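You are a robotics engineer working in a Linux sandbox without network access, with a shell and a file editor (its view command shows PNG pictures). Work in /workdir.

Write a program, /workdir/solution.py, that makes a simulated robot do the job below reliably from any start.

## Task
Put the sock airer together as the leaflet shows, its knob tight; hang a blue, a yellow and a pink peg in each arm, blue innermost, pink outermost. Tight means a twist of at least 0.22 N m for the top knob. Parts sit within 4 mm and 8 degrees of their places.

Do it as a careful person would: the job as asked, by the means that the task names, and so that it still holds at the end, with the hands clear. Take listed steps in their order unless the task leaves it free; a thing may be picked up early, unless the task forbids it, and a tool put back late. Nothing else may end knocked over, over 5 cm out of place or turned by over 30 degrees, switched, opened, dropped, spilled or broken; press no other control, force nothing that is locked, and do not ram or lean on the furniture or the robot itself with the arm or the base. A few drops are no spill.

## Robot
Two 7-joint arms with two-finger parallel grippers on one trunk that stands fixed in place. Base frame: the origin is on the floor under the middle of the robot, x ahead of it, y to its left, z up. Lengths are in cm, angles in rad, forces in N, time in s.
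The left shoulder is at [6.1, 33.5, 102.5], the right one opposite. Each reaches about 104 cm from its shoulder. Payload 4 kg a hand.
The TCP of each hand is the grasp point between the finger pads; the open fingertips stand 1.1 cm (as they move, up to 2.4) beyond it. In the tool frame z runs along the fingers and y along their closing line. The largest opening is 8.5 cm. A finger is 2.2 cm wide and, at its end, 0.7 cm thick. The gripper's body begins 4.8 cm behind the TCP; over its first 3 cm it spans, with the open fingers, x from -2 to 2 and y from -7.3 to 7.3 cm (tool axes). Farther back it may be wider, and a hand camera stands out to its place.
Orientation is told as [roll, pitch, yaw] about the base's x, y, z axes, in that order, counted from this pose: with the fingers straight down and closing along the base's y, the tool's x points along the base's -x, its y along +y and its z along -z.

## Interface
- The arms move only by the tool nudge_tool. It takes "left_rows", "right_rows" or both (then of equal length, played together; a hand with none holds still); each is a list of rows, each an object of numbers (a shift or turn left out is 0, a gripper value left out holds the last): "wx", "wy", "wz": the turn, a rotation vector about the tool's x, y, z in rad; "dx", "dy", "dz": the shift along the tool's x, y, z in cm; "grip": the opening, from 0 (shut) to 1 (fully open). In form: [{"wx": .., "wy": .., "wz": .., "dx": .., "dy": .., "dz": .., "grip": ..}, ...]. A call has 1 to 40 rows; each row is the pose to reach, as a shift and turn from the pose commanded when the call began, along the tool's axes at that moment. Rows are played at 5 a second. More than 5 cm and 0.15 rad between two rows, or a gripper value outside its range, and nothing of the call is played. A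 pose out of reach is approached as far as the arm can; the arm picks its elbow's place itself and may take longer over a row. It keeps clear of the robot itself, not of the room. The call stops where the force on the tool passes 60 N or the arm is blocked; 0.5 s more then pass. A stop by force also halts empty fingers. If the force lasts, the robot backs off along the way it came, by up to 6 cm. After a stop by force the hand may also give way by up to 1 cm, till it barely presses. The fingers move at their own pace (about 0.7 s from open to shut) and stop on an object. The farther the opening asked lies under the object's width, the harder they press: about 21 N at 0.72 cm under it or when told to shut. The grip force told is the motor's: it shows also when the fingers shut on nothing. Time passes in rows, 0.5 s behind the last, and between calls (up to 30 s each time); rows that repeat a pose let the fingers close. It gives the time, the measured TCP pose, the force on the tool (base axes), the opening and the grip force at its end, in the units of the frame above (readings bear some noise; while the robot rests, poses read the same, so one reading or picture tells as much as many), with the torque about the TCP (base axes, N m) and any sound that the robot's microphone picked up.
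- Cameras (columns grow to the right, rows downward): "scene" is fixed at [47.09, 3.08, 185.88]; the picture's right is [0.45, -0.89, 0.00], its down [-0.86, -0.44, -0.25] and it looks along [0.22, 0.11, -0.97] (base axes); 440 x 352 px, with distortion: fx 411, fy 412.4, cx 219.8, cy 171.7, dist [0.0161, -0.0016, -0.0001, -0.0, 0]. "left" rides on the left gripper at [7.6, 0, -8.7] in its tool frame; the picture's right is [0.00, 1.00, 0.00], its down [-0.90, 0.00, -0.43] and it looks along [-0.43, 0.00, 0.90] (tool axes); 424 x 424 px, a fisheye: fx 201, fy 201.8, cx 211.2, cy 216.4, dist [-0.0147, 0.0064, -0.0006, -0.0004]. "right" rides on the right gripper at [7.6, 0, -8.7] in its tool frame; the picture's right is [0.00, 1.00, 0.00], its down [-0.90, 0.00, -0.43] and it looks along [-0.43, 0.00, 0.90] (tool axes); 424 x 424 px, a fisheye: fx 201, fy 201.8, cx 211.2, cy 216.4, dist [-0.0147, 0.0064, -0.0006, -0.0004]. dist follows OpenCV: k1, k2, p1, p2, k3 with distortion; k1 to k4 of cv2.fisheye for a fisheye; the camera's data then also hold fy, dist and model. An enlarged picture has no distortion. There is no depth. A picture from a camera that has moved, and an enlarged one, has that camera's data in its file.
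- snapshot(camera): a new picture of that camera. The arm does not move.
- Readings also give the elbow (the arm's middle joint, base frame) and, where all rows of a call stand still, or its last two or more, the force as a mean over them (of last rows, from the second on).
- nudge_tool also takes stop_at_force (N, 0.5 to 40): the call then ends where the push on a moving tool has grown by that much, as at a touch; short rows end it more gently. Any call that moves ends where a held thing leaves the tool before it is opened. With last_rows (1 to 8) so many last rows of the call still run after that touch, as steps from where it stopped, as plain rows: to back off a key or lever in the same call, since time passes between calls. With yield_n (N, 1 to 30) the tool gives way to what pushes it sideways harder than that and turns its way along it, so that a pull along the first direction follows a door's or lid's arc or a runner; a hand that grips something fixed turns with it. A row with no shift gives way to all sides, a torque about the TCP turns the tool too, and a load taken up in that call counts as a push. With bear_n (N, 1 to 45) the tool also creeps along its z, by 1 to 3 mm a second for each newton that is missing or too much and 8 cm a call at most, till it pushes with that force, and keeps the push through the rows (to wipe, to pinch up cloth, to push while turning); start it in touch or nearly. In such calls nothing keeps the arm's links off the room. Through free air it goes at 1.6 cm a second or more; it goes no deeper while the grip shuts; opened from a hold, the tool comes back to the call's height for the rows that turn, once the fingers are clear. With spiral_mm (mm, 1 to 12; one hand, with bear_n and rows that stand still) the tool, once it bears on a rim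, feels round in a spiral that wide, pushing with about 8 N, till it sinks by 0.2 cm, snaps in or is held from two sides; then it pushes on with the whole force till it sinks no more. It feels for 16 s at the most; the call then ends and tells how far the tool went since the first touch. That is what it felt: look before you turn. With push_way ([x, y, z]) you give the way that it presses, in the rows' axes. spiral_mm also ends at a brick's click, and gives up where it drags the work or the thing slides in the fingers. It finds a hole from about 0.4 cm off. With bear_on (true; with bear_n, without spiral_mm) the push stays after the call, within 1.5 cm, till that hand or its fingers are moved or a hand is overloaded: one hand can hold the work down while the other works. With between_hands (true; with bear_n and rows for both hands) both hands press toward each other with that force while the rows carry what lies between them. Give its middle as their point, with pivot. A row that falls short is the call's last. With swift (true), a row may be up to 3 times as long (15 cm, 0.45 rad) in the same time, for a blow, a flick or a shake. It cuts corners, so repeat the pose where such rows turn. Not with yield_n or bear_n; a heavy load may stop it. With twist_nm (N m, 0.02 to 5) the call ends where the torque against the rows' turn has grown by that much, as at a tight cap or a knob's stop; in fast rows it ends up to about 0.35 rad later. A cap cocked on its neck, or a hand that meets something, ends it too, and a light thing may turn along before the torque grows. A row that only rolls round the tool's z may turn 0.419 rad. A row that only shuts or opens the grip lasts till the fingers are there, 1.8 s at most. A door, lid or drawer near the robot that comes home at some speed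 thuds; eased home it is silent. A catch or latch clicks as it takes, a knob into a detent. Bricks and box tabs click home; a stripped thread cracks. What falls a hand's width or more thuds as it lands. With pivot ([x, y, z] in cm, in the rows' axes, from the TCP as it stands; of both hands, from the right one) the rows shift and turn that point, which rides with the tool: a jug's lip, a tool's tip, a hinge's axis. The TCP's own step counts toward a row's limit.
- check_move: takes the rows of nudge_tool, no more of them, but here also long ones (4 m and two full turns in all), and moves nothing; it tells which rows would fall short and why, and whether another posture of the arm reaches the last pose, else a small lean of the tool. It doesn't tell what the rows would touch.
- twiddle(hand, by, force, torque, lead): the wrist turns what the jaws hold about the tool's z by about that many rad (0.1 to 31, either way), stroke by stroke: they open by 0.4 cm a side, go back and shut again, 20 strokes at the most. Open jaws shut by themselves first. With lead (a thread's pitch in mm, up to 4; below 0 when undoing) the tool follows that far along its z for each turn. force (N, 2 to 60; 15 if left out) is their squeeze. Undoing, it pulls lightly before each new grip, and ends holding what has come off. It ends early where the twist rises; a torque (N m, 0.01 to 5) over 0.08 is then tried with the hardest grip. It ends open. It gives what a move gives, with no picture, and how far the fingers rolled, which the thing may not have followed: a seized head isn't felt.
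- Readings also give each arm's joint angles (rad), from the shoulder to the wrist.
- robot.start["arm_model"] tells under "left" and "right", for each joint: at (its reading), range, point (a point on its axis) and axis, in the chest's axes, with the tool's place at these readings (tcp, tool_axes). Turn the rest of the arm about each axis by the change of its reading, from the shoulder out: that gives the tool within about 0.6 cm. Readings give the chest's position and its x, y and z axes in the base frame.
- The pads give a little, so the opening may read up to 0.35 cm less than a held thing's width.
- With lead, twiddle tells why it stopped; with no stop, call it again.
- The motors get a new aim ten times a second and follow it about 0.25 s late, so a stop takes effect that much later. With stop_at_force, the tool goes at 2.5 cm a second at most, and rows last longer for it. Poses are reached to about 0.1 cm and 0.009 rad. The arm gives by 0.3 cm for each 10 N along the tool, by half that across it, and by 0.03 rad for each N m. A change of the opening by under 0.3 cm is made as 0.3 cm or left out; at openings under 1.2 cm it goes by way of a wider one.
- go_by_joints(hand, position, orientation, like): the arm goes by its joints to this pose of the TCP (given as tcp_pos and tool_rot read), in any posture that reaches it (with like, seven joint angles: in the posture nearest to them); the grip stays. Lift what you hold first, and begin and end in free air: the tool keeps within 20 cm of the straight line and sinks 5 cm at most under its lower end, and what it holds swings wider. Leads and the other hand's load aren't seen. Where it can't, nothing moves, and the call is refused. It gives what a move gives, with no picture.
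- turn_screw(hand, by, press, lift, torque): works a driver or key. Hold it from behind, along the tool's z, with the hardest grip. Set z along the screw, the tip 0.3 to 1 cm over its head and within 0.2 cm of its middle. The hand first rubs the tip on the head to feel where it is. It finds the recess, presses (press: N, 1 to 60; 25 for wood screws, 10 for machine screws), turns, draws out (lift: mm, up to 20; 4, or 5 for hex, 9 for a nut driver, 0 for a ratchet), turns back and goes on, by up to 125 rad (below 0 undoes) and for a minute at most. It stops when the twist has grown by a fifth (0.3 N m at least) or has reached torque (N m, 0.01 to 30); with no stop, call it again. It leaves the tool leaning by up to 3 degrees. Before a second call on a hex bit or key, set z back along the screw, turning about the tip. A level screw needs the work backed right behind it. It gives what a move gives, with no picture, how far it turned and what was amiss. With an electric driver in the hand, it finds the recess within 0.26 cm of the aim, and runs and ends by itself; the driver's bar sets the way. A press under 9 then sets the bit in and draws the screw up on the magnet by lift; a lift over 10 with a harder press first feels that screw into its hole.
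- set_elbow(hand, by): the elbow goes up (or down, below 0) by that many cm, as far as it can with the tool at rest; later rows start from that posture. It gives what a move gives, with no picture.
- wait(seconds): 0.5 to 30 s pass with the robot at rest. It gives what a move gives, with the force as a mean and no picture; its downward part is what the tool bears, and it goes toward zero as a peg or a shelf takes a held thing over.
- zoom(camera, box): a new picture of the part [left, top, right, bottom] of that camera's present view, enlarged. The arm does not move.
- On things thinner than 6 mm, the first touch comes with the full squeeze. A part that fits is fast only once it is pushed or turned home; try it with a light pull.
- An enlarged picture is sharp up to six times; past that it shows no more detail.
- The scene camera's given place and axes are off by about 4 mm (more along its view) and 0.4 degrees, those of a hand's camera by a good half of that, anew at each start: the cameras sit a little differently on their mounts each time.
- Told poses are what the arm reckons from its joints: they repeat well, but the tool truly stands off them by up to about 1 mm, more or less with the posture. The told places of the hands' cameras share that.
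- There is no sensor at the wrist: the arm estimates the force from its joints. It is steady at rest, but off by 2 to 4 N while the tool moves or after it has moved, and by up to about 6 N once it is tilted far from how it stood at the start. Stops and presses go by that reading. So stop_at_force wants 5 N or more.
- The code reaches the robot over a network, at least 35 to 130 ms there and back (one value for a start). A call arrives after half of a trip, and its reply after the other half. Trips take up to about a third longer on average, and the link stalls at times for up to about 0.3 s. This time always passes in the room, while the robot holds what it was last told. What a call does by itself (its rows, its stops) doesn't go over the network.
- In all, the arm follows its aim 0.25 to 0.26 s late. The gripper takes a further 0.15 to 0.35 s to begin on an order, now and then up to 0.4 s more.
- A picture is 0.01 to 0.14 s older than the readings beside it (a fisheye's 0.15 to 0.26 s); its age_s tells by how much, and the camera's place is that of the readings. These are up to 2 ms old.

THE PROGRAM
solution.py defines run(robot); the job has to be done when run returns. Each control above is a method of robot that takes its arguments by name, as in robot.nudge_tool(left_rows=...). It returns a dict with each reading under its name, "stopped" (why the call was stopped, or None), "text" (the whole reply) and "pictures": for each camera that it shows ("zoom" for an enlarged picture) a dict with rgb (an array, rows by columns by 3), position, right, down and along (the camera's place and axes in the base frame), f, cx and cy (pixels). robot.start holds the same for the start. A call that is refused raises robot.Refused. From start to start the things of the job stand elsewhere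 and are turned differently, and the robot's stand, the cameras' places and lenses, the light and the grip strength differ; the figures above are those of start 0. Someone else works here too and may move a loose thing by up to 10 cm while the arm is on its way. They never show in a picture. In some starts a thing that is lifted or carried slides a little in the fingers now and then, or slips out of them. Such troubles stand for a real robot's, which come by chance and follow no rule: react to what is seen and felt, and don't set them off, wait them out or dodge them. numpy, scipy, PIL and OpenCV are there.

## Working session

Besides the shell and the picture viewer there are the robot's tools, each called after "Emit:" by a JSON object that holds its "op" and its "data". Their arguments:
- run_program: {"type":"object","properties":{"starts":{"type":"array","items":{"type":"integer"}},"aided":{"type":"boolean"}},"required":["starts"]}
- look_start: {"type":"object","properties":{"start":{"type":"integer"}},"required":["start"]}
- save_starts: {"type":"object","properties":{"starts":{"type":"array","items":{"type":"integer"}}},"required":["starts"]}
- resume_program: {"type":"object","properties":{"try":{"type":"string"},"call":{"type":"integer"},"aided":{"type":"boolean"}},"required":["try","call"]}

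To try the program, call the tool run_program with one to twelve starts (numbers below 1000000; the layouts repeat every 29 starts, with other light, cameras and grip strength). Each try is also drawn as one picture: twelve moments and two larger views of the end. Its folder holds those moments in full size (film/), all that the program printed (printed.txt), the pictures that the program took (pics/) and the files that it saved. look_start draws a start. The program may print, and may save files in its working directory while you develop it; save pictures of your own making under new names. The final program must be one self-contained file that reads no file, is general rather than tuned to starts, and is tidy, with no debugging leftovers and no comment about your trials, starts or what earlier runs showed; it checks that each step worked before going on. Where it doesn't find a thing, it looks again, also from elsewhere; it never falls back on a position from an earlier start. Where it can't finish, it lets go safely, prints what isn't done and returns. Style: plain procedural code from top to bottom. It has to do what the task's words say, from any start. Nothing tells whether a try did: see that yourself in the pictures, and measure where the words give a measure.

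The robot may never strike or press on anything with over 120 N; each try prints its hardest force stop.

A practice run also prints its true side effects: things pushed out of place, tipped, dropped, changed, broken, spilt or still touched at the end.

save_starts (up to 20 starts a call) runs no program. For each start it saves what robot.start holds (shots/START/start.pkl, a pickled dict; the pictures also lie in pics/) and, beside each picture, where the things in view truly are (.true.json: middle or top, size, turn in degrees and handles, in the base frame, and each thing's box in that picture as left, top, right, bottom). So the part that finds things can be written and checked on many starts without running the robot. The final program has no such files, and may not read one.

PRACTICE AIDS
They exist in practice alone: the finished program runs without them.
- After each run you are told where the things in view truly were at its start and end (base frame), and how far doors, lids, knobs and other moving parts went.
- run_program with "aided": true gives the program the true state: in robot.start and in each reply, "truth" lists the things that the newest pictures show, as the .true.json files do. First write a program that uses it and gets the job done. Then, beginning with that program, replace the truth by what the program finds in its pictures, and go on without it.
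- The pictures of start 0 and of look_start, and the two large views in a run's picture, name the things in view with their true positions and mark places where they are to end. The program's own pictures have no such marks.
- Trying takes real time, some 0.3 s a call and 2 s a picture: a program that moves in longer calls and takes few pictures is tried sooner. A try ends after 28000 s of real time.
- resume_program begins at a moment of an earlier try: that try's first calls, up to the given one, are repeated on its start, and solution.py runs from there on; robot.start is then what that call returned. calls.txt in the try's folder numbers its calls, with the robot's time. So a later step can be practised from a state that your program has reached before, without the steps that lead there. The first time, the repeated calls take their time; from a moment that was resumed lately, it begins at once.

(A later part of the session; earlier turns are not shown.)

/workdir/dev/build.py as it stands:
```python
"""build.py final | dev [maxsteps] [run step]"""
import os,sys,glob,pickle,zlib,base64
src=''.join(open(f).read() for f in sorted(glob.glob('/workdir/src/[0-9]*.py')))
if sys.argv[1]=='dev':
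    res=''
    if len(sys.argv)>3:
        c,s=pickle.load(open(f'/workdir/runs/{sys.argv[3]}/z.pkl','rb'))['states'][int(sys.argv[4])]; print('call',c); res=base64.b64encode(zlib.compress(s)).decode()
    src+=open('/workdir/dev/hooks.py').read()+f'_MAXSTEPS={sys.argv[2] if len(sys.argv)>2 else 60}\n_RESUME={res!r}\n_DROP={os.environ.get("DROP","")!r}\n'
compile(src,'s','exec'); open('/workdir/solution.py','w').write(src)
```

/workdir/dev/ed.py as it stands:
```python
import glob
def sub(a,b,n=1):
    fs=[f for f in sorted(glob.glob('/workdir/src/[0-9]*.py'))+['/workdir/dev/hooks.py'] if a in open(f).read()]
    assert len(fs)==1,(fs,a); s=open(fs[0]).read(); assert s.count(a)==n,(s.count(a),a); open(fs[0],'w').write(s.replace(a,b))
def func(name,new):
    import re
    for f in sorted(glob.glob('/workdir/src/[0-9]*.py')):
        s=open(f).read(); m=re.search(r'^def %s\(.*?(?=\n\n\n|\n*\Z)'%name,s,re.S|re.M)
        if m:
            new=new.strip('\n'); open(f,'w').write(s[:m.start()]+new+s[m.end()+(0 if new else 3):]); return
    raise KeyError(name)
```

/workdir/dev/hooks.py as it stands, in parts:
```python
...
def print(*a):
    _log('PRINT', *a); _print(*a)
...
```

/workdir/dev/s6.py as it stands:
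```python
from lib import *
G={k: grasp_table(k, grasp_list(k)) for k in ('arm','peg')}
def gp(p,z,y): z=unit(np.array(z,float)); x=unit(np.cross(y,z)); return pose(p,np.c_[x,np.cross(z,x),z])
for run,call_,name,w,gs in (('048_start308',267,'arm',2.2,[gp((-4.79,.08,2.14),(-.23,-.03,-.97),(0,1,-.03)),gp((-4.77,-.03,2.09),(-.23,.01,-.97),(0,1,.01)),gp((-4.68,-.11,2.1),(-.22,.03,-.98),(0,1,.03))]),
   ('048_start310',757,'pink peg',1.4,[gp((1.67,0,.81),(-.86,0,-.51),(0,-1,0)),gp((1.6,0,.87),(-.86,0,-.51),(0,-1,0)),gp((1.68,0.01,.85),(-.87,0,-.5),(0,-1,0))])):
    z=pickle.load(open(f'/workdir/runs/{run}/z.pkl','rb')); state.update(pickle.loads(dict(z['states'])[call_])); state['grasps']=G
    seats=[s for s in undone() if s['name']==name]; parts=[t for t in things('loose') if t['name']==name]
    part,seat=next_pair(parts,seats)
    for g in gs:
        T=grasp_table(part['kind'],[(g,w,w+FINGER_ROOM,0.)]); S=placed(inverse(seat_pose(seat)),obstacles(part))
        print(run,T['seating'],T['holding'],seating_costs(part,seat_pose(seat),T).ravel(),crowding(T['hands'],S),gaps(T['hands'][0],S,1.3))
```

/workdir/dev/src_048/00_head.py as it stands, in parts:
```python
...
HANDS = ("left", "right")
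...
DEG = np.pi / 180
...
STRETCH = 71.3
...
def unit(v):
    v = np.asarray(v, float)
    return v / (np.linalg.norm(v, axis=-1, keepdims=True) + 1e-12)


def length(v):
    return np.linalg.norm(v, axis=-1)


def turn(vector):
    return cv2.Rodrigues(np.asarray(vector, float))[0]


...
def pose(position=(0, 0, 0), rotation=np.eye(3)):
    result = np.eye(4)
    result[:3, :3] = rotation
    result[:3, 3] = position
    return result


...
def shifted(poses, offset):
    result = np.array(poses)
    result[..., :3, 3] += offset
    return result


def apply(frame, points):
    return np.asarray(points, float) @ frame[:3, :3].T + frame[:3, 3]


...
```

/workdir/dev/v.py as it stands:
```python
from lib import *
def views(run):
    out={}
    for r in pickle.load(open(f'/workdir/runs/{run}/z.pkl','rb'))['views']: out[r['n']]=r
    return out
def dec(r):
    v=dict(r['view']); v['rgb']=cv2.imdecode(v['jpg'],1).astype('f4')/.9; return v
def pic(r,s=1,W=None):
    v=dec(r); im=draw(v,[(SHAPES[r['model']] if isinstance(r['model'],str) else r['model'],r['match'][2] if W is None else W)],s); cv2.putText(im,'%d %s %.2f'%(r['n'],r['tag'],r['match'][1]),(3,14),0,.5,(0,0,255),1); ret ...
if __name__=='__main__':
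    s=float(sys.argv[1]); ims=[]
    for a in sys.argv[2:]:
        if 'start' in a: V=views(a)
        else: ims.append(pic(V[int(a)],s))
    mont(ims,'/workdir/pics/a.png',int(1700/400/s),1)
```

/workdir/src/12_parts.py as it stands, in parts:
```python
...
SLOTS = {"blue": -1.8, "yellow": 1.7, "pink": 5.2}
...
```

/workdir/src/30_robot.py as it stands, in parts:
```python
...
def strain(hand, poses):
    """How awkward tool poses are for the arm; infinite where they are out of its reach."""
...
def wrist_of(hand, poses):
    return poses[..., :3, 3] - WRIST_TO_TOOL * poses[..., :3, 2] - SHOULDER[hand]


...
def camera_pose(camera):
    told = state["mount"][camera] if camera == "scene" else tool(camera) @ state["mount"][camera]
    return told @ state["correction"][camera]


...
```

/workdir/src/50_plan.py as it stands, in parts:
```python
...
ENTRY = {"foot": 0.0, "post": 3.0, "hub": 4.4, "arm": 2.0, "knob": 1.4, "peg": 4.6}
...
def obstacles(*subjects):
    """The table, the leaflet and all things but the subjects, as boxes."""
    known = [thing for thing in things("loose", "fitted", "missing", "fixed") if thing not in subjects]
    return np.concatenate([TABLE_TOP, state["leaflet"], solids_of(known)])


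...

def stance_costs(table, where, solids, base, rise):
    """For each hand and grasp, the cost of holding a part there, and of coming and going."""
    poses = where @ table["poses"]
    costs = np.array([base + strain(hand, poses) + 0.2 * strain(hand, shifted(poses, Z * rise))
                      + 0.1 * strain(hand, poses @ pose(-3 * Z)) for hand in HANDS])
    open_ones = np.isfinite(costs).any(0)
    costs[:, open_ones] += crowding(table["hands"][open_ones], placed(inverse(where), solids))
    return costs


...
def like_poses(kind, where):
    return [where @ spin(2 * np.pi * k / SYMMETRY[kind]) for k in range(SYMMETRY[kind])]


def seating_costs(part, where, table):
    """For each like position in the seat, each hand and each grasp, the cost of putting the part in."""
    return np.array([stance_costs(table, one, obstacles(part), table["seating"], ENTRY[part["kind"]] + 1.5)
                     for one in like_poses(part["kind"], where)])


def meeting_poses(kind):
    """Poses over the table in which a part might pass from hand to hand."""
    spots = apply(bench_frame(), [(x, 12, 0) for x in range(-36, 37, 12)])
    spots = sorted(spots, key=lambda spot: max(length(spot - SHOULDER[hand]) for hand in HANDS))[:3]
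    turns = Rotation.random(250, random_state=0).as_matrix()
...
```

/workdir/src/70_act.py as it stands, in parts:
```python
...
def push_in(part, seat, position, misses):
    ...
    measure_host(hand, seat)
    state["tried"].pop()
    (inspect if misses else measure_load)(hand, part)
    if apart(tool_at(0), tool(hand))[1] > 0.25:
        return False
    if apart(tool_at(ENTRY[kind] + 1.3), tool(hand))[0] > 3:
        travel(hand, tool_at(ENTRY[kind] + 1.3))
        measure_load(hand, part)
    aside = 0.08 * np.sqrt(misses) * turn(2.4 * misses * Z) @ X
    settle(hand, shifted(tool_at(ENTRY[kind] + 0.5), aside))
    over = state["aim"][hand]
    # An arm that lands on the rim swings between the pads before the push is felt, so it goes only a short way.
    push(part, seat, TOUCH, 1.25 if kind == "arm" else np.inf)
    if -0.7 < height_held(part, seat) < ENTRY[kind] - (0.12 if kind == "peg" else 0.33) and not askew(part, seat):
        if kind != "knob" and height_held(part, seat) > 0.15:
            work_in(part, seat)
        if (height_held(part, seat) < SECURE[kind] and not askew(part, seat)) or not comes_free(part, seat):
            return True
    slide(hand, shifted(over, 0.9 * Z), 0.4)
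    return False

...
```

```bash
cd /workdir && sed -n 1,45p src/00_head.py; grep -h SHORT runs/037*/log.txt runs/048*/log.txt runs/032*/log.txt | sed -E 's/ +/ /g' | cut -c1-160
```

```text
"""Builds the sock airer: post, hub, four arms, knob, then the blue, yellow and pink pegs.

Parts are found by colour in the scene camera and measured by fitting their edges in the
hand cameras. Lengths are in cm; a pose is a 4 x 4 matrix in the base frame.
"""
import collections
import itertools

import cv2
import numpy as np
from scipy.spatial.transform import Rotation

HANDS = ("left", "right")
OTHER = {"left": "right", "right": "left"}
X, Y, Z = np.eye(3)
DOWN = np.diag([-1.0, 1.0, -1.0])
DEG = np.pi / 180
NO_BOXES = np.zeros((0, 15))

SIDE = {"left": 1, "right": -1}
SHOULDER = {hand: np.array([6.1, 33.5 * SIDE[hand], 102.5]) for hand in HANDS}
UPPER_ARM, FOREARM, WRIST_TO_TOOL = 42.1, 31.4, 30.95
STRETCH = 71.3
GIVE = 0.08  # how far the arm yields to each newton
FULL_OPENING = 8.5
TABLE = 72.0
BOARD = TABLE + 0.9
ARMS_TOP = TABLE + 18.7

# What is known of the robot and of the things on the table.
state = {}
Match = collections.namedtuple("Match", "evidence share pose")


class Setback(Exception):
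    """A step did not work; the caller looks again and tries anew."""


# ---------------------------------------------------------------- geometry

def unit(v):
    v = np.asarray(v, float)
    return v / (np.linalg.norm(v, axis=-1, keepdims=True) + 1e-12)


 82 138 SHORT left [63.4 21.84 91.54] [63.27 20.97 93.29] angle 0.05 [-0.53 0.72 -0.84 1.62 0.18 0.61 0.67] [50.52 0.72 0.5 1.21] clock: 137.9 left_tcp_pos: [63
 83 140 SHORT left [ 63.27 20.97 112. ] [ 63.4 20.95 110.08] angle 0.03 [-0.5 0.56 -0.89 1.25 0.09 1.1 0.62] [59.29 1.16 0.82 0.91] clock: 139.7 left_tcp_pos: [
 119 185 SHORT left [64.26 18.62 90.53] [64.2 18.09 92.05] angle 0.01 [ 1.18 0.92 0.97 1.6 0.14 0.64 -1.41] [52.65 1. 0.41 -1.9 ] clock: 185.3 left_tcp_pos: [64
 120 189 SHORT left [67.46 45.5 98. ] [67.42 46.16 95.48] angle 0.02 [-0.17 0.53 0.09 1.56 -0.11 0.58 0.11] [52.74 0.58 0.54 0.02] clock: 189.0 left_tcp_pos: [6
 68 134 SHORT left [65.55 23.12 76.95] [66.03 23.01 77.85] angle 0.02 [-0.29 1.04 -0.66 1.31 0.41 0.85 1.04] [58.22 0.83 0.7 1.47] clock: 133.6 left_tcp_pos: [6
 70 138 SHORT left [66.05 23.01 81.88] [65.59 23.07 80.96] angle 0.02 [-0.3 0.99 -0.68 1.3 0.38 0.91 1.05] [58.35 0.9 0.74 1.46] clock: 137.7 left_tcp_pos: [65.
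1272 1872 SHORT right [74.05 -8.65 81.44] [73.86 -9.34 81.74] angle 0.02 [-0.08 1.1 -0.52 1.03 -0.03 0.82 -1.9 ] [63.86 0.9 0.64 1.71] clock: 1872.0 left_tcp_po
1308 1933 SHORT left [87.71 6.38 79. ] [89.89 7.98 88.34] angle 0.14 [ 0.59 1.18 0.36 0.78 0.51 0.59 -1.44] [68.3 0.7 0.37 -1.41] clock: 1933.1 left_tcp_pos: [8
1312 1941 SHORT left [87.71 6.38 79. ] [90.01 7.71 88.63] angle 0.13 [ 0.62 1.19 0.45 0.78 0.38 0.58 -1.35] [68.43 0.7 0.38 -1.38] clock: 1941.4 left_tcp_pos: [
1313 1948 SHORT left [ 32.05 61.26 106.5 ] [ 31.47 60.72 105.82] angle 0.03 [-0.65 0.14 0.22 1.67 -0.04 1.3 0.06] [49.83 1.3 0.96 0.01] clock: 1947.9 left_tcp_p
1350 2000 SHORT left [88.92 9.19 79.79] [88.54 16.42 82.32] angle 0.22 [-0.03 1.17 -0.59 0.96 0.96 0.52 2.19] [65.02 0.39 0.38 2.75] clock: 2000.2 left_tcp_pos:
1354 2009 SHORT left [88.92 9.19 79.79] [89.54 10.1 82.45] angle 0.04 [ 0.23 1.15 -0.1 0.88 0.18 0.4 2.8 ] [66.52 0.4 0.39 2.89] clock: 2008.8 left_tcp_pos: [89
1355 2015 SHORT left [ 17.89 69.62 106.5 ] [47.23 67.51 95.17] angle 1.62 [-0.27 0.48 0.62 1.68 -0.42 0.81 1.4 ] [49.84 0.75 0.68 1.02] clock: 2014.8 left_tcp_p
1387 2065 SHORT left [87.38 8.14 79.68] [88.01 10.2 83.56] angle 0.04 [ 0.3 1.12 -0.08 0.88 0.48 0.53 -0.62] [66.76 0.53 0.47 -0.47] clock: 2064.6 left_tcp_pos:
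1391 2072 SHORT left [87.38 8.14 79.68] [88.07 8.6 82.79] angle 0.03 [ 0.41 1.14 0.14 0.86 0.18 0.49 -0.49] [66.96 0.51 0.45 -0.51] clock: 2072.3 left_tcp_pos: 
1392 2078 SHORT left [ 32.05 61.26 106.5 ] [ 30.64 59.87 104.12] angle 0.03 [-0.59 0.13 0.26 1.75 -0.02 1.24 0.04] [47.85 1.24 0.95 -0.01] clock: 2078.5 left_tc
1428 2130 SHORT left [89.61 8.13 79.06] [90.12 9.19 80.9 ] angle 0.04 [ 0.47 1.18 0.28 1.04 0.41 0.11 -0.8 ] [64.25 0.23 0.08 -0.86] clock: 2130.0 left_tcp_pos:
1429 2132 SHORT left [ 90.12 9.19 112. ] [ 88.88 7.26 109.88] angle 0.04 [ 0.42 0.88 0.06 0.69 0.36 0.75 -0.52] [69.36 0.77 0.63 -0.46] clock: 2132.2 left_tcp_p
1432 2137 SHORT left [89.61 8.13 79.06] [90.3 8.71 81.57] angle 0.05 [ 0.48 1.18 0.3 1.01 0.24 0.15 -0.65] [64.79 0.26 0.12 -0.8 ] clock: 2137.1 left_tcp_pos: [
1433 2145 SHORT left [ 17.89 69.62 106.5 ] [ 15.14 66.81 103.45] angle 0.05 [-1.03 0.09 0.33 1.8 -0.06 1.22 0.11] [46.17 1.21 0.93 0.06] clock: 2145.1 left_tcp_
1466 2193 SHORT left [87.1 7.5 79.92] [87.44 8.32 80.49] angle 0.04 [ 0.23 1.24 -0.52 0.86 1.25 0.71 2.09] [66.77 0.53 0.41 2.5 ] clock: 2192.8 left_tcp_pos: [8
1467 2196 SHORT left [ 78.36 7.71 112. ] [ 77.57 5.94 111.35] angle 0.03 [ 0.28 0.79 -0.66 0.83 1.03 1.18 2.33] [67.36 1.03 0.76 2.61] clock: 2196.0 left_tcp_po
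1474 2213 SHORT left [ 17.89 69.62 106.5 ] [47.34 68.51 97.13] angle 1.65 [-0.19 0.5 0.68 1.58 -0.26 0.9 1.28] [52.36 0.88 0.76 0.94] clock: 2213.2 left_tcp_pos
```

```bash
cd /workdir && cat > /tmp/e.py <<'EOF'
import sys; sys.path.insert(0,'dev')
from ed import *
sub('''def stance_costs(table, where, solids, base, rise):
    """For each hand and grasp, the cost of holding a part there, and of coming and going."""
    poses = where @ table["poses"]
    costs = np.array([base + strain(hand, poses) + 0.2 * strain(hand, shifted(poses, Z * rise))
                      + 0.1 * strain(hand, poses @ pose(-3 * Z)) for hand in HANDS])
''','''def stance_costs(table, where, solids, base, rise, stretch_cost=0.0):
    """For each hand and grasp, the cost of holding a part there, and of coming and going."""
    poses = where @ table["poses"]
    risen, back = shifted(poses, Z * rise), poses @ pose(-3 * Z)
    costs = np.array([base + strain(hand, poses) + 0.2 * strain(hand, risen) + 0.1 * strain(hand, back)
                      + stretch_cost * (length(wrist_of(hand, risen)) > STRETCH - 0.6) for hand in HANDS])
''')
func('seating_costs','''
def seating_costs(part, where, table):
    """For each like position in the seat, each hand and each grasp, the cost of putting the part in.

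    Grasps come out a little off, so those that are yet to be made should leave the arm some reach to spare.
    """
    room, stretch_cost = (1.5, 6.0) if len(table["poses"]) > 1 else (0.6, 0.0)
    return np.array([stance_costs(table, one, obstacles(part), table["seating"], ENTRY[part["kind"]] + room, stretch_cost)
                     for one in like_poses(part["kind"], where)])
''')
EOF
python /tmp/e.py; cd dev; echo "    w=best_way(part,seat_pose(seat),G[part['kind']],picking_costs(part)); print('  now',w['hand'],w['cost'],w['grasp'],w['meeting'] is not None,w.get('taken'))" >> s6.py; OMP_NUM_THREADS=1 python s6.py | cut -c1-80; cd ..; dev/lg 048_start304 515 640 140 | grep -v " way "; dev/lg 037_start123 159 215 190 | grep -v " way "
```

```text
048_start308 [0.995] [0.6] [2.706   inf] [0.653] [0.119 0.418 0.852 1.3   0.219 
048_start308 [1.009] [0.536] [2.596 2.871] [0.747] [0.152 0.452 0.902 1.3   0.11
048_start308 [1.03] [0.536] [2.477 2.73 ] [0.704] [0.206 0.506 0.956 1.3   0.106
  now right 5.187170089537155 234 False None
048_start310 [1.164] [0.482] [  inf 3.267   inf   inf] [0.747] [0.294 0.189 0.71
048_start310 [1.164] [0.517] [  inf 3.089   inf   inf] [0.564] [0.354 0.249 0.77
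048_start310 [1.195] [0.536] [  inf 3.107   inf   inf] [0.568] [0.357 0.246 0.77
  now left 14.582357237305322 592 True 26
 515 1032 v118 seated left q0.62 e2.1 blue peg#7 [73.95 24.42 89.18] y17.5 t1.9
 515 1032 rise 0.07
 515 1032 STEP 13 blue peg 1 real 2116 cpu 209
 518 1039 v119 loose left q0.74 e3.3 blue peg#8 [63.14 -14.86 75.9] y-90.5 t0.1
 522 1046 press None left [-0.01 -0.04 -0.01] F [1.3 0. -1.3] 
 523 1046 v120 loose left q0.64 e2.4 blue peg#8 [63.14 -15.04 75.9] y-90.3 t0.1
 526 1050 v121 load left q0.71 e4.5 blue peg#8 [63.09 -15.01 78.62] y-90.1 t0.9
 529 1057 v122 host left q0.77 e20.2 arm#19 [70.49 14.93 89.31] y-72.0 t0.0
 530 1057 v123 load left q0.74 e5.2 blue peg#8 [74.1 13.97 95.06] y-73.0 t0.4
 533 1060 v124 load left q0.75 e5.4 blue peg#8 [69.89 16.6 95.05] y-72.3 t1.1
 537 1067 press None left [-0.01 -0.07 5.39] F [1.2 -1. -0.4] off seat [0.02 -0.04 4.39]
 538 1067 v125 load left q0.75 e5.0 blue peg#8 [69.97 16.59 93.47] y-71.9 t0.6
 539 1070 press None left [0.11 -0.05 6.14] F [0.8 -0.5 1.5] off seat [0.13 -0.13 4.37]
 540 1070 v126 load left q0.73 e4.7 blue peg#8 [70.06 16.52 93.47] y-72.1 t0.7
 546 1077 v127 host left q0.77 e20.4 arm#19 [70.48 14.93 89.31] y-71.9 t0.1
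 547 1077 v128 load left q0.76 e5.4 blue peg#8 [74.27 14.1 95.05] y-72.2 t0.5
 550 1081 v129 load left q0.76 e5.4 blue peg#8 [69.88 16.65 95.] y-72.0 t0.9
 554 1087 press None left [-0.02 -0.07 5.3] F [2.9 1.6 0.2] off seat [-0.05 0.08 4.37]
 555 1087 v130 load left q0.71 e4.5 blue peg#8 [69.86 16.75 93.46] y-72.0 t0.9
 556 1090 press None left [0.05 0.01 6.06] F [0.3 0.6 1.3] off seat [0.01 0.06 4.31]
 557 1090 v131 load left q0.72 e4.6 blue peg#8 [69.91 16.73 93.41] y-72.0 t0.9
 563 1098 v132 host left q0.77 e19.4 arm#19 [70.5 14.92 89.31] y-72.0 t0.0
 564 1098 v133 load left q0.76 e5.5 blue peg#8 [74.25 14.15 95.] y-72.0 t0.9
 567 1102 v134 load left q0.73 e5.2 blue peg#8 [69.89 16.69 95.03] y-71.9 t0.7
 571 1108 press None left [-0.01 -0.08 5.22] F [2. 0.4 0.9] off seat [0.05 -0.18 4.29]
 572 1108 v135 load left q0.72 e4.7 blue peg#8 [70.01 16.48 93.39] y-71.9 t0.9
 573 1111 press None left [0.02 0.03 6.05] F [0.5 0.6 0.6] off seat [0.07 -0.15 4.29]
 574 1111 v136 load left q0.72 e4.7 blue peg#8 [70.01 16.54 93.39] y-72.1 t1.4
 580 1118 v137 host left q0.73 e18.5 arm#19 [70.52 14.94 89.31] y-71.8 t0.0
 581 1118 v138 load left q0.77 e5.6 blue peg#8 [74.3 14.05 94.97] y-71.7 t1.5
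 584 1122 v139 load left q0.73 e5.1 blue peg#8 [69.98 16.66 95.04] y-71.8 t0.7
 588 1128 press None left [-0.03 -0.07 5.21] F [1. -0.7 0.] off seat [0.03 0.05 4.29]
 589 1128 v140 load left q0.71 e4.5 blue peg#8 [69.97 16.75 93.39] y-71.8 t1.0
 590 1131 press None left [0.06 0.03 6.02] F [2.1 0.6 -0.1] off seat [0.1 0.07 4.27]
 591 1131 v141 load left q0.71 e4.6 blue peg#8 [70.07 16.77 93.39] y-71.9 t0.5
 597 1139 v142 host left q0.76 e19.7 arm#19 [70.5 14.95 89.31] y-71.9 t0.1
 598 1139 v143 load left q0.73 e5.1 blue peg#8 [74.29 14.09 95.] y-71.8 t0.7
 601 1143 v144 load left q0.71 e4.8 blue peg#8 [69.93 16.68 94.98] y-72.0 t0.7
 605 1149 press None left [-0.04 0.01 5.27] F [1.5 -1.6 0.4] off seat [-0.2 -0.07 4.28]
 606 1149 v145 load left q0.70 e4.4 blue peg#8 [69.74 16.62 93.38] y-72.0 t0.7
 607 1152 press None left [0.04 -0.03 6.01] F [1.9 -1.5 -0.3] off seat [-0.15 -0.1 4.25]
 608 1152 v146 load left q0.70 e4.4 blue peg#8 [69.79 16.6 93.37] y-72.1 t0.6
 614 1159 v147 host left q0.74 e18.7 arm#19 [70.5 14.95 89.31] y-71.9 t0.1
 615 1159 v148 load left q0.76 e5.5 blue peg#8 [74.19 14.21 94.98] y-71.7 t0.6
 618 1163 v149 load left q0.73 e5.0 blue peg#8 [69.93 16.72 95.01] y-71.9 t1.1
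 622 1169 press None left [-0.03 -0.05 5.15] F [1.3 -0.1 -1.1] off seat [0.14 -0.2 4.28]
 623 1169 v150 load left q0.73 e4.8 blue peg#8 [70.08 16.53 93.39] y-72.0 t1.2
 624 1172 press None left [0.09 0.04 6.03] F [1. 0.6 0.6] off seat [0.23 -0.15 4.26]
 625 1172 v151 load left q0.73 e4.8 blue peg#8 [70.17 16.6 93.37] y-72.0 t1.3
 631 1179 v152 host left q0.76 e19.2 arm#19 [70.53 14.9 89.31] y-71.8 t0.0
 632 1179 v153 load left q0.75 e5.3 blue peg#8 [74.26 14.14 94.97] y-71.7 t1.3
 635 1183 v154 load left q0.73 e5.0 blue peg#8 [69.93 16.62 95.06] y-71.7 t0.4
 637 1187 press None left [-0.01 -0.04 5.26] F [1.9 -0.9 1.2] off seat [-0.07 0.15 4.29]
 638 1187 v155 load left q0.70 e4.4 blue peg#8 [69.87 16.81 93.39] y-71.8 t1.3
 639 1190 press None left [0.04 0.02 6.04] F [1.5 -1.9 1.9] off seat [-0.03 0.16 4.28]
 640 1190 v156 load left q0.73 e4.8 blue peg#8 [69.91 16.83 93.4] y-71.8 t1.2
 159 281 v35 seated left q0.82 e18.6 arm#19 [63.78 27.77 88.95] y122.1 t2.1 ERR [0.08 -0.03 -0.05] y0 t-1
 159 281 rise 0.00
 159 281 STEP 4 arm 3 real 762 cpu 89
 165 298 v36 loose right q0.89 e25.1 arm#18 [81.25 -22.51 72.98] y-173.5 t3.6 ERR [-0.05 -0.01 0.08] y-0 t-1
 169 306 press None left [-0.03 0.04 0.01] F [-0.4 -1.9 1.8] 
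 170 306 v37 loose right q0.78 e12.1 arm#18 [81.27 -22.65 72.97] y-173.5 t10.2 ERR [-0.03 -0.15 0.07] y-0 t5
 173 310 v38 load right q0.60 e7.8 arm#18 [81.32 -22.7 75.16] y-173.3 t10.3 ERR [0.02 -0.2 0.06] y-0 t5
 176 318 v39 host right q0.77 e26.2 hub#4 [68.02 20.93 88.83] y-57.8 t0.3 ERR [0.02 -0.07 0.03] y0 t-2
 177 318 v40 load right q0.69 e10.6 arm#18 [59.07 15.6 92.3] y-148.5 t3.4 ERR [0.07 -0.2 -0.] y0 t-7
 177 318 moved in hand [-0.07 -0.01 0.06] [-0. 3.12 0.03] op 2.2
 182 326 press None left [-0.1 -0.08 0.63] F [0.4 -1.4 2.1] off seat [-0.04 -0.08 1.79]
 183 326 v41 load right q0.67 e10.1 arm#18 [61.22 16.62 91.12] y-147.7 t0.7 ERR [0.12 -0.18 0.02] y0 t-8
 187 332 v42 host right q0.75 e23.5 hub#4 [68.01 20.93 88.82] y-57.9 t0.1 ERR [0.01 -0.07 0.02] y0 t-2
 188 332 v43 load right q0.73 e11.3 arm#18 [58.72 16.66 92.75] y-147.7 t1.0 ERR [0.02 -0.14 -0.05] y0 t-8
 193 341 press None left [0.09 -0.02 0.64] F [0.3 -1.5 3.1] off seat [0.09 0.07 1.85]
 194 341 v44 load right q0.69 e10.4 arm#18 [61.34 16.77 91.25] y-148.0 t0.3 ERR [0.04 -0.13 0.05] y0 t-10
 198 347 v45 host right q0.77 e23.8 hub#4 [68.02 20.93 88.82] y-57.9 t0.2 ERR [0.02 -0.07 0.02] y0 t-2
 199 347 v46 load right q0.71 e10.9 arm#18 [58.72 16.69 92.63] y-148.1 t0.4 ERR [0.12 -0.21 0.03] y-0 t-10
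 203 354 press None left [0.05 0.04 0.6] F [-0.1 -2.5 3.1] off seat [0.06 0. 1.86]
 204 354 v47 load right q0.68 e10.2 arm#18 [61.26 16.68 91.09] y-147.9 t0.3 ERR [0.06 -0.22 -0.11] y0 t-9
 208 361 v48 host right q0.74 e23.1 hub#4 [68. 20.94 88.83] y-57.9 t0.1 ERR [0. -0.06 0.03] y0 t-2
 209 361 v49 load right q0.74 e11.6 arm#18 [58.76 16.7 92.69] y-147.9 t0.6 ERR [0.06 -0.2 -0.01] y0 t-8
 212 367 press None left [0.04 -0.01 0.63] F [1.6 -0.5 1.3] off seat [0.15 0.1 1.85]
 213 367 v50 load right q0.68 e10.4 arm#18 [61.35 16.78 91.14] y-147.8 t0.7 ERR [0.05 -0.22 -0.06] y0 t-8
```

```bash
cd /workdir; dev/lg 048_start304 641 770 140 | cut -c1-130 | grep -v "host\|moved"; cd dev && OMP_NUM_THREADS=1 python v.py 1 048_start304 122 124 125 126 130 135 145 155
```

```text
 643 1194 way blue peg left cost 0.9 g0 at [-1.47 -0. 1.55] z [0.53 -0. -0.85] y [-0. 1. -0.] hold 1.5
 647 1197 v158 load left q0.74 e5.3 blue peg#8 [74.32 14. 95.08] y-71.8 t0.7
 650 1200 v159 load left q0.74 e5.2 blue peg#8 [69.97 16.65 95.06] y-71.7 t0.6
 654 1207 press None left [-0.01 -0.04 5.27] F [-0.5 -1.5 0.9] off seat [-0.1 -0.21 4.29]
 655 1207 v160 load left q0.67 e4.0 blue peg#8 [69.86 16.47 93.44] y-71.6 t0.6
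 656 1210 press None left [0.03 -0.04 6.03] F [0.3 -0.6 0.9] off seat [-0.08 -0.24 4.26]
 657 1210 v161 load left q0.70 e4.4 blue peg#8 [69.84 16.49 93.37] y-71.9 t1.1
 660 1214 way blue peg left cost 0.9 g0 at [-1.48 -0. 1.56] z [0.53 -0. -0.85] y [-0. 1. -0.] hold 1.6
 664 1217 v163 load left q0.74 e5.2 blue peg#8 [74.27 14.17 94.99] y-71.9 t1.0
 667 1221 v164 load left q0.72 e5.0 blue peg#8 [69.93 16.66 95.04] y-71.8 t0.5
 671 1228 press None left [0.02 -0.13 5.26] F [1.7 -0.7 0.7] off seat [0.2 -0.07 4.28]
 672 1228 v165 load left q0.71 e4.5 blue peg#8 [70.11 16.66 93.4] y-71.9 t0.9
 673 1230 press None left [0.04 0.05 6.03] F [2.1 -0.9 1.3] off seat [0.24 0. 4.28]
 674 1230 v166 load left q0.70 e4.5 blue peg#8 [70.16 16.75 93.39] y-71.9 t1.2
 678 1240 ! row 18 the held thing left the tool; the commanded pose is now the measured one thud [75.96, 40.69, 100.36] F [-1.2, -
 678 1240 PRINT Trying again: the blue peg left the left hand.
 706 1247 survey s167 scene cpu 14 missing []
 706 1247 STEP 14 blue peg 1 real 2609 cpu 247
 706 1247 way blue peg left cost 6.5 g18 at [0. 1.68 1.13] z [0. -0.87 -0.5] y [1. 0. 0.] hold 2.1
 710 1274 v168 loose left q0.62 e4.0 blue peg#8 [63.27 38. 72.46] y-151.6 t84.0
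 712 1279 press None left [0. 0.05 0.07] F [-0.5 -1. 2.8] 
 713 1279 v169 loose left q0.54 e2.6 blue peg#8 [63.29 38.02 72.68] y-151.5 t86.3
 717 1283 v170 load left q0.57 e3.2 blue peg#8 [62.94 38.69 74.11] y-152.0 t84.7
 717 1283 way blue peg left cost 2.4 g0 at [-0.03 2.09 1.29] z [-0. -0.87 -0.49] y [1. -0. -0.01] hold 6.5
 721 1294 v172 load left q0.64 e4.1 blue peg#8 [74.76 16.74 95.18] y108.2 t1.8
 724 1297 v173 load left q0.67 e4.6 blue peg#8 [69.78 16.61 95.06] y108.5 t0.3
 728 1304 press None left [-0.03 -0.04 5.45] F [0. 1. 0.7] off seat [0.01 -0.07 4.5]
 729 1304 v174 load left q0.73 e5.1 blue peg#8 [69.88 16.57 93.61] y108.2 t0.3
 730 1306 way blue peg left cost 2.4 g0 at [-0.03 2.07 1.1] z [-0.01 -0.89 -0.45] y [1. -0. -0.01] hold 3.4
 734 1309 v176 load left q0.72 e5.3 blue peg#8 [74.89 16.77 94.94] y108.8 t0.4
 737 1313 v177 load left q0.74 e5.5 blue peg#8 [69.87 16.67 94.97] y108.5 t0.4
 741 1319 press None left [0.07 -0.02 5.48] F [-0.5 0.6 0.6] off seat [-0.03 0.02 4.55]
 742 1319 v178 load left q0.80 e6.0 blue peg#8 [69.9 16.66 93.63] y107.9 t0.6
 743 1322 way blue peg left cost 2.4 g0 at [-0.01 2.08 1.11] z [-0.01 -0.89 -0.45] y [1. -0. -0.01] hold 3.8
 747 1325 v180 load left q0.78 e6.1 blue peg#8 [74.88 16.71 94.91] y108.4 t0.1
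 750 1329 v181 load left q0.78 e6.1 blue peg#8 [69.87 16.66 94.98] y108.5 t0.2
 754 1335 press None left [0.03 -0.08 5.2] F [0.6 0.3 0.9] off seat [0.09 -0.25 4.24]
 755 1335 v182 load left q0.81 e6.0 blue peg#8 [69.99 16.33 93.33] y108.0 t0.8
 756 1342 press None left [0.03 0.05 1.7] F [0.1 1.4 1.8] off seat [0.1 -0.19 -0.06]
 757 1342 v183 load left q0.74 e4.9 blue peg#8 [70.06 16.43 89.05] y108.2 t1.6
 761 1346 v185 seated left q0.22 e-0.5 blue peg#8 [69.93 16.48 93.33] y-72.3 t2.0
 761 1346 rise inf
 767 1355 v188 seated left q0.59 e2.0 blue peg#8 [69.95 16.68 89.27] y-71.9 t1.5
 767 1355 rise 0.16
```

View /workdir/pics/a.png

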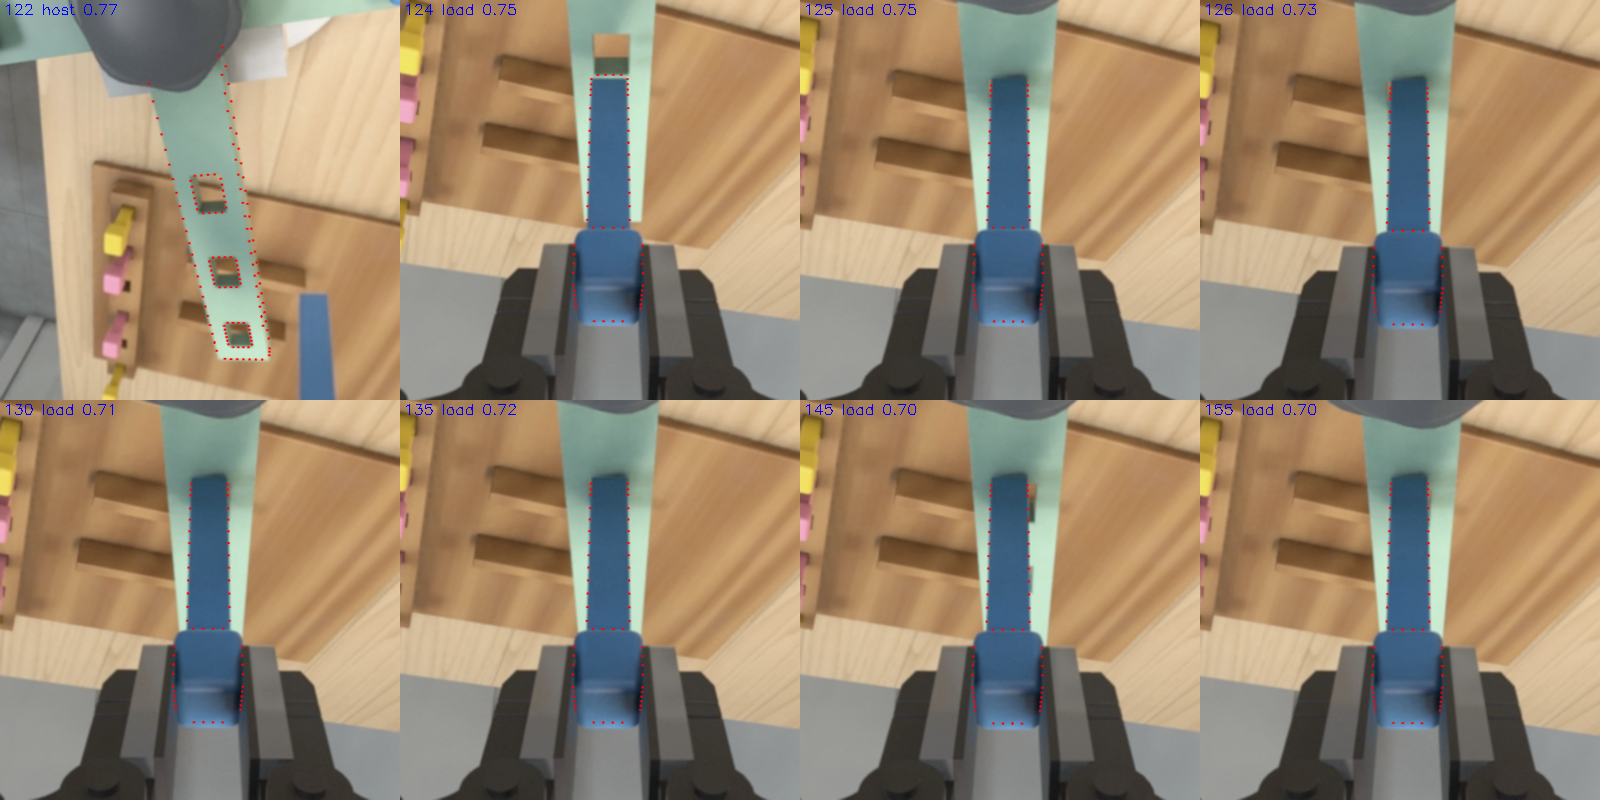

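```bash
cd /workdir/dev && cat > s7.py <<'EOF'
from v import *
R=[]
for d in sorted(glob.glob('/workdir/runs/037*')):
    run=d.split('/')[-1]; V=views(run); k=0
    for n,r in V.items():
        if r['kind']!='peg': continue
        if r['tag']=='loose': k=0
        elif r['tag']=='load': k+=1
        else: continue
        W=r['match'][2]; c=apply(W,(0,0,-3)); eye=r['view']['pose'][:3,3]
        T=[u for u in r['truth'] if r['colour'] in u['name'] and length(u['centre']-c)<1.5]
        if not T or W[2,2]<.95 or (k and c[2]>85 and c[2]<94.5): continue
        s=unit(c-eye); e=c-T[0]['centre']; u=unit(s*(1,1,0))
        R.append((run,r['colour'],k,np.arcsin(-s[2])/DEG,e@s,e@u,e[2],n))
pickle.dump(R,open('/tmp/s7.pkl','wb'))
for col in SLOTS:
  for lo,hi in ((0,42),(42,90)):
    for k in range(4):
        A=np.array([r[3:7] for r in R if r[1]==col and r[2]==k and lo<r[3]<=hi])
        if len(A)>2: print(col,(lo,hi),k,len(A),'mean sight/horiz/z',A[:,1:].mean(0).round(2),'sd',A[:,1:].std(0).round(2),'max',A[:,1].max().round(2))
for run in sorted({r[0] for r in R}): print(run,[np.mean([r[4] for r in R if r[0]==run and r[1]==c and r[2] in(2,3)]).round(2) for c in SLOTS])
EOF
OMP_NUM_THREADS=1 python s7.py
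```

```text
blue (42, 90) 0 68 mean sight/horiz/z [ 0.   -0.   -0.01] sd [0.03 0.08 0.01] max 0.1
blue (42, 90) 1 32 mean sight/horiz/z [ 0.15  0.13 -0.12] sd [0.24 0.33 0.15] max 0.9
blue (42, 90) 2 33 mean sight/horiz/z [ 0.13  0.11 -0.1 ] sd [0.24 0.23 0.22] max 0.88
blue (42, 90) 3 35 mean sight/horiz/z [ 0.13  0.09 -0.11] sd [0.2  0.21 0.17] max 0.86
yellow (0, 42) 0 5 mean sight/horiz/z [ 0.01  0.01 -0.  ] sd [0.05 0.07 0.  ] max 0.08
yellow (0, 42) 1 3 mean sight/horiz/z [ 0.02  0.01 -0.02] sd [0.04 0.07 0.02] max 0.08
yellow (0, 42) 2 3 mean sight/horiz/z [0.03 0.05 0.02] sd [0.05 0.05 0.02] max 0.1
yellow (0, 42) 3 3 mean sight/horiz/z [ 0.08  0.08 -0.02] sd [0.04 0.06 0.01] max 0.12
yellow (42, 90) 0 67 mean sight/horiz/z [-0.01 -0.02 -0.  ] sd [0.06 0.14 0.01] max 0.07
yellow (42, 90) 1 32 mean sight/horiz/z [ 0.15  0.05 -0.14] sd [0.16 0.08 0.15] max 0.57
yellow (42, 90) 2 33 mean sight/horiz/z [ 0.12  0.05 -0.1 ] sd [0.12 0.08 0.12] max 0.5
yellow (42, 90) 3 33 mean sight/horiz/z [ 0.08  0.04 -0.07] sd [0.08 0.07 0.07] max 0.24
pink (0, 42) 0 9 mean sight/horiz/z [0.03 0.03 0.  ] sd [0.09 0.11 0.  ] max 0.22
pink (0, 42) 1 6 mean sight/horiz/z [ 0.02  0.02 -0.01] sd [0.06 0.06 0.08] max 0.06
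pink (0, 42) 2 6 mean sight/horiz/z [ 0.08  0.07 -0.03] sd [0.06 0.08 0.04] max 0.16
pink (42, 90) 0 65 mean sight/horiz/z [-0.   -0.01 -0.  ] sd [0.07 0.12 0.  ] max 0.37
pink (42, 90) 1 28 mean sight/horiz/z [ 0.12  0.05 -0.11] sd [0.14 0.09 0.12] max 0.59
pink (42, 90) 2 30 mean sight/horiz/z [ 0.07  0.02 -0.07] sd [0.11 0.07 0.1 ] max 0.35
pink (42, 90) 3 27 mean sight/horiz/z [ 0.09  0.05 -0.07] sd [0.08 0.07 0.06] max 0.23
037_start123 [np.float64(0.38), np.float64(0.05), np.float64(0.04)]
037_start126 [np.float64(0.03), np.float64(0.15), np.float64(0.11)]
037_start132 [np.float64(0.0), np.float64(0.05), np.float64(0.06)]
037_start133 [np.float64(0.18), np.float64(0.22), np.float64(0.01)]
037_start134 [np.float64(0.23), np.float64(0.08), np.float64(0.08)]
037_start136 [np.float64(0.05), np.float64(0.11), np.float64(0.04)]
037_start139 [np.float64(0.06), np.float64(0.07), np.float64(0.15)]
037_start140 [np.float64(0.1), np.float64(0.1), np.float64(0.12)]
037_start141 [np.float64(0.06), np.float64(0.04), np.float64(0.06)]
037_start210 [np.float64(0.33), np.float64(0.08), np.float64(0.08)]
037_start235 [np.float64(0.12), np.float64(0.1), np.float64(0.09)]
037_start237 [np.float64(-0.04), np.float64(0.06), np.float64(0.08)]
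```

```bash
cd /workdir && cat > /tmp/e.py <<'EOF'
import sys; sys.path.insert(0,'dev')
from ed import *
sub('''    aside = 0.08 * np.sqrt(misses) * turn(2.4 * misses * Z) @ X
''','''    aside = 0.08 * np.sqrt(misses) * turn(2.4 * misses * Z) @ X
    if kind == "peg" and misses % 2:
        # Between the dark fingers a peg looks slimmer, and so farther off, than it is.
        aside += 0.2 * np.sqrt(misses) * unit(apply(part["pose"], -6 * Z) - camera_pose(hand)[:3, 3]) * (1, 1, 0)
''')
EOF
python /tmp/e.py; python dev/build.py dev; rm -rf runs/032_* runs/036_*/looks.pkl; df -h /workdir | tail -1
```

```text
/dev/vda        252G  3.2G   78G   4% /
```

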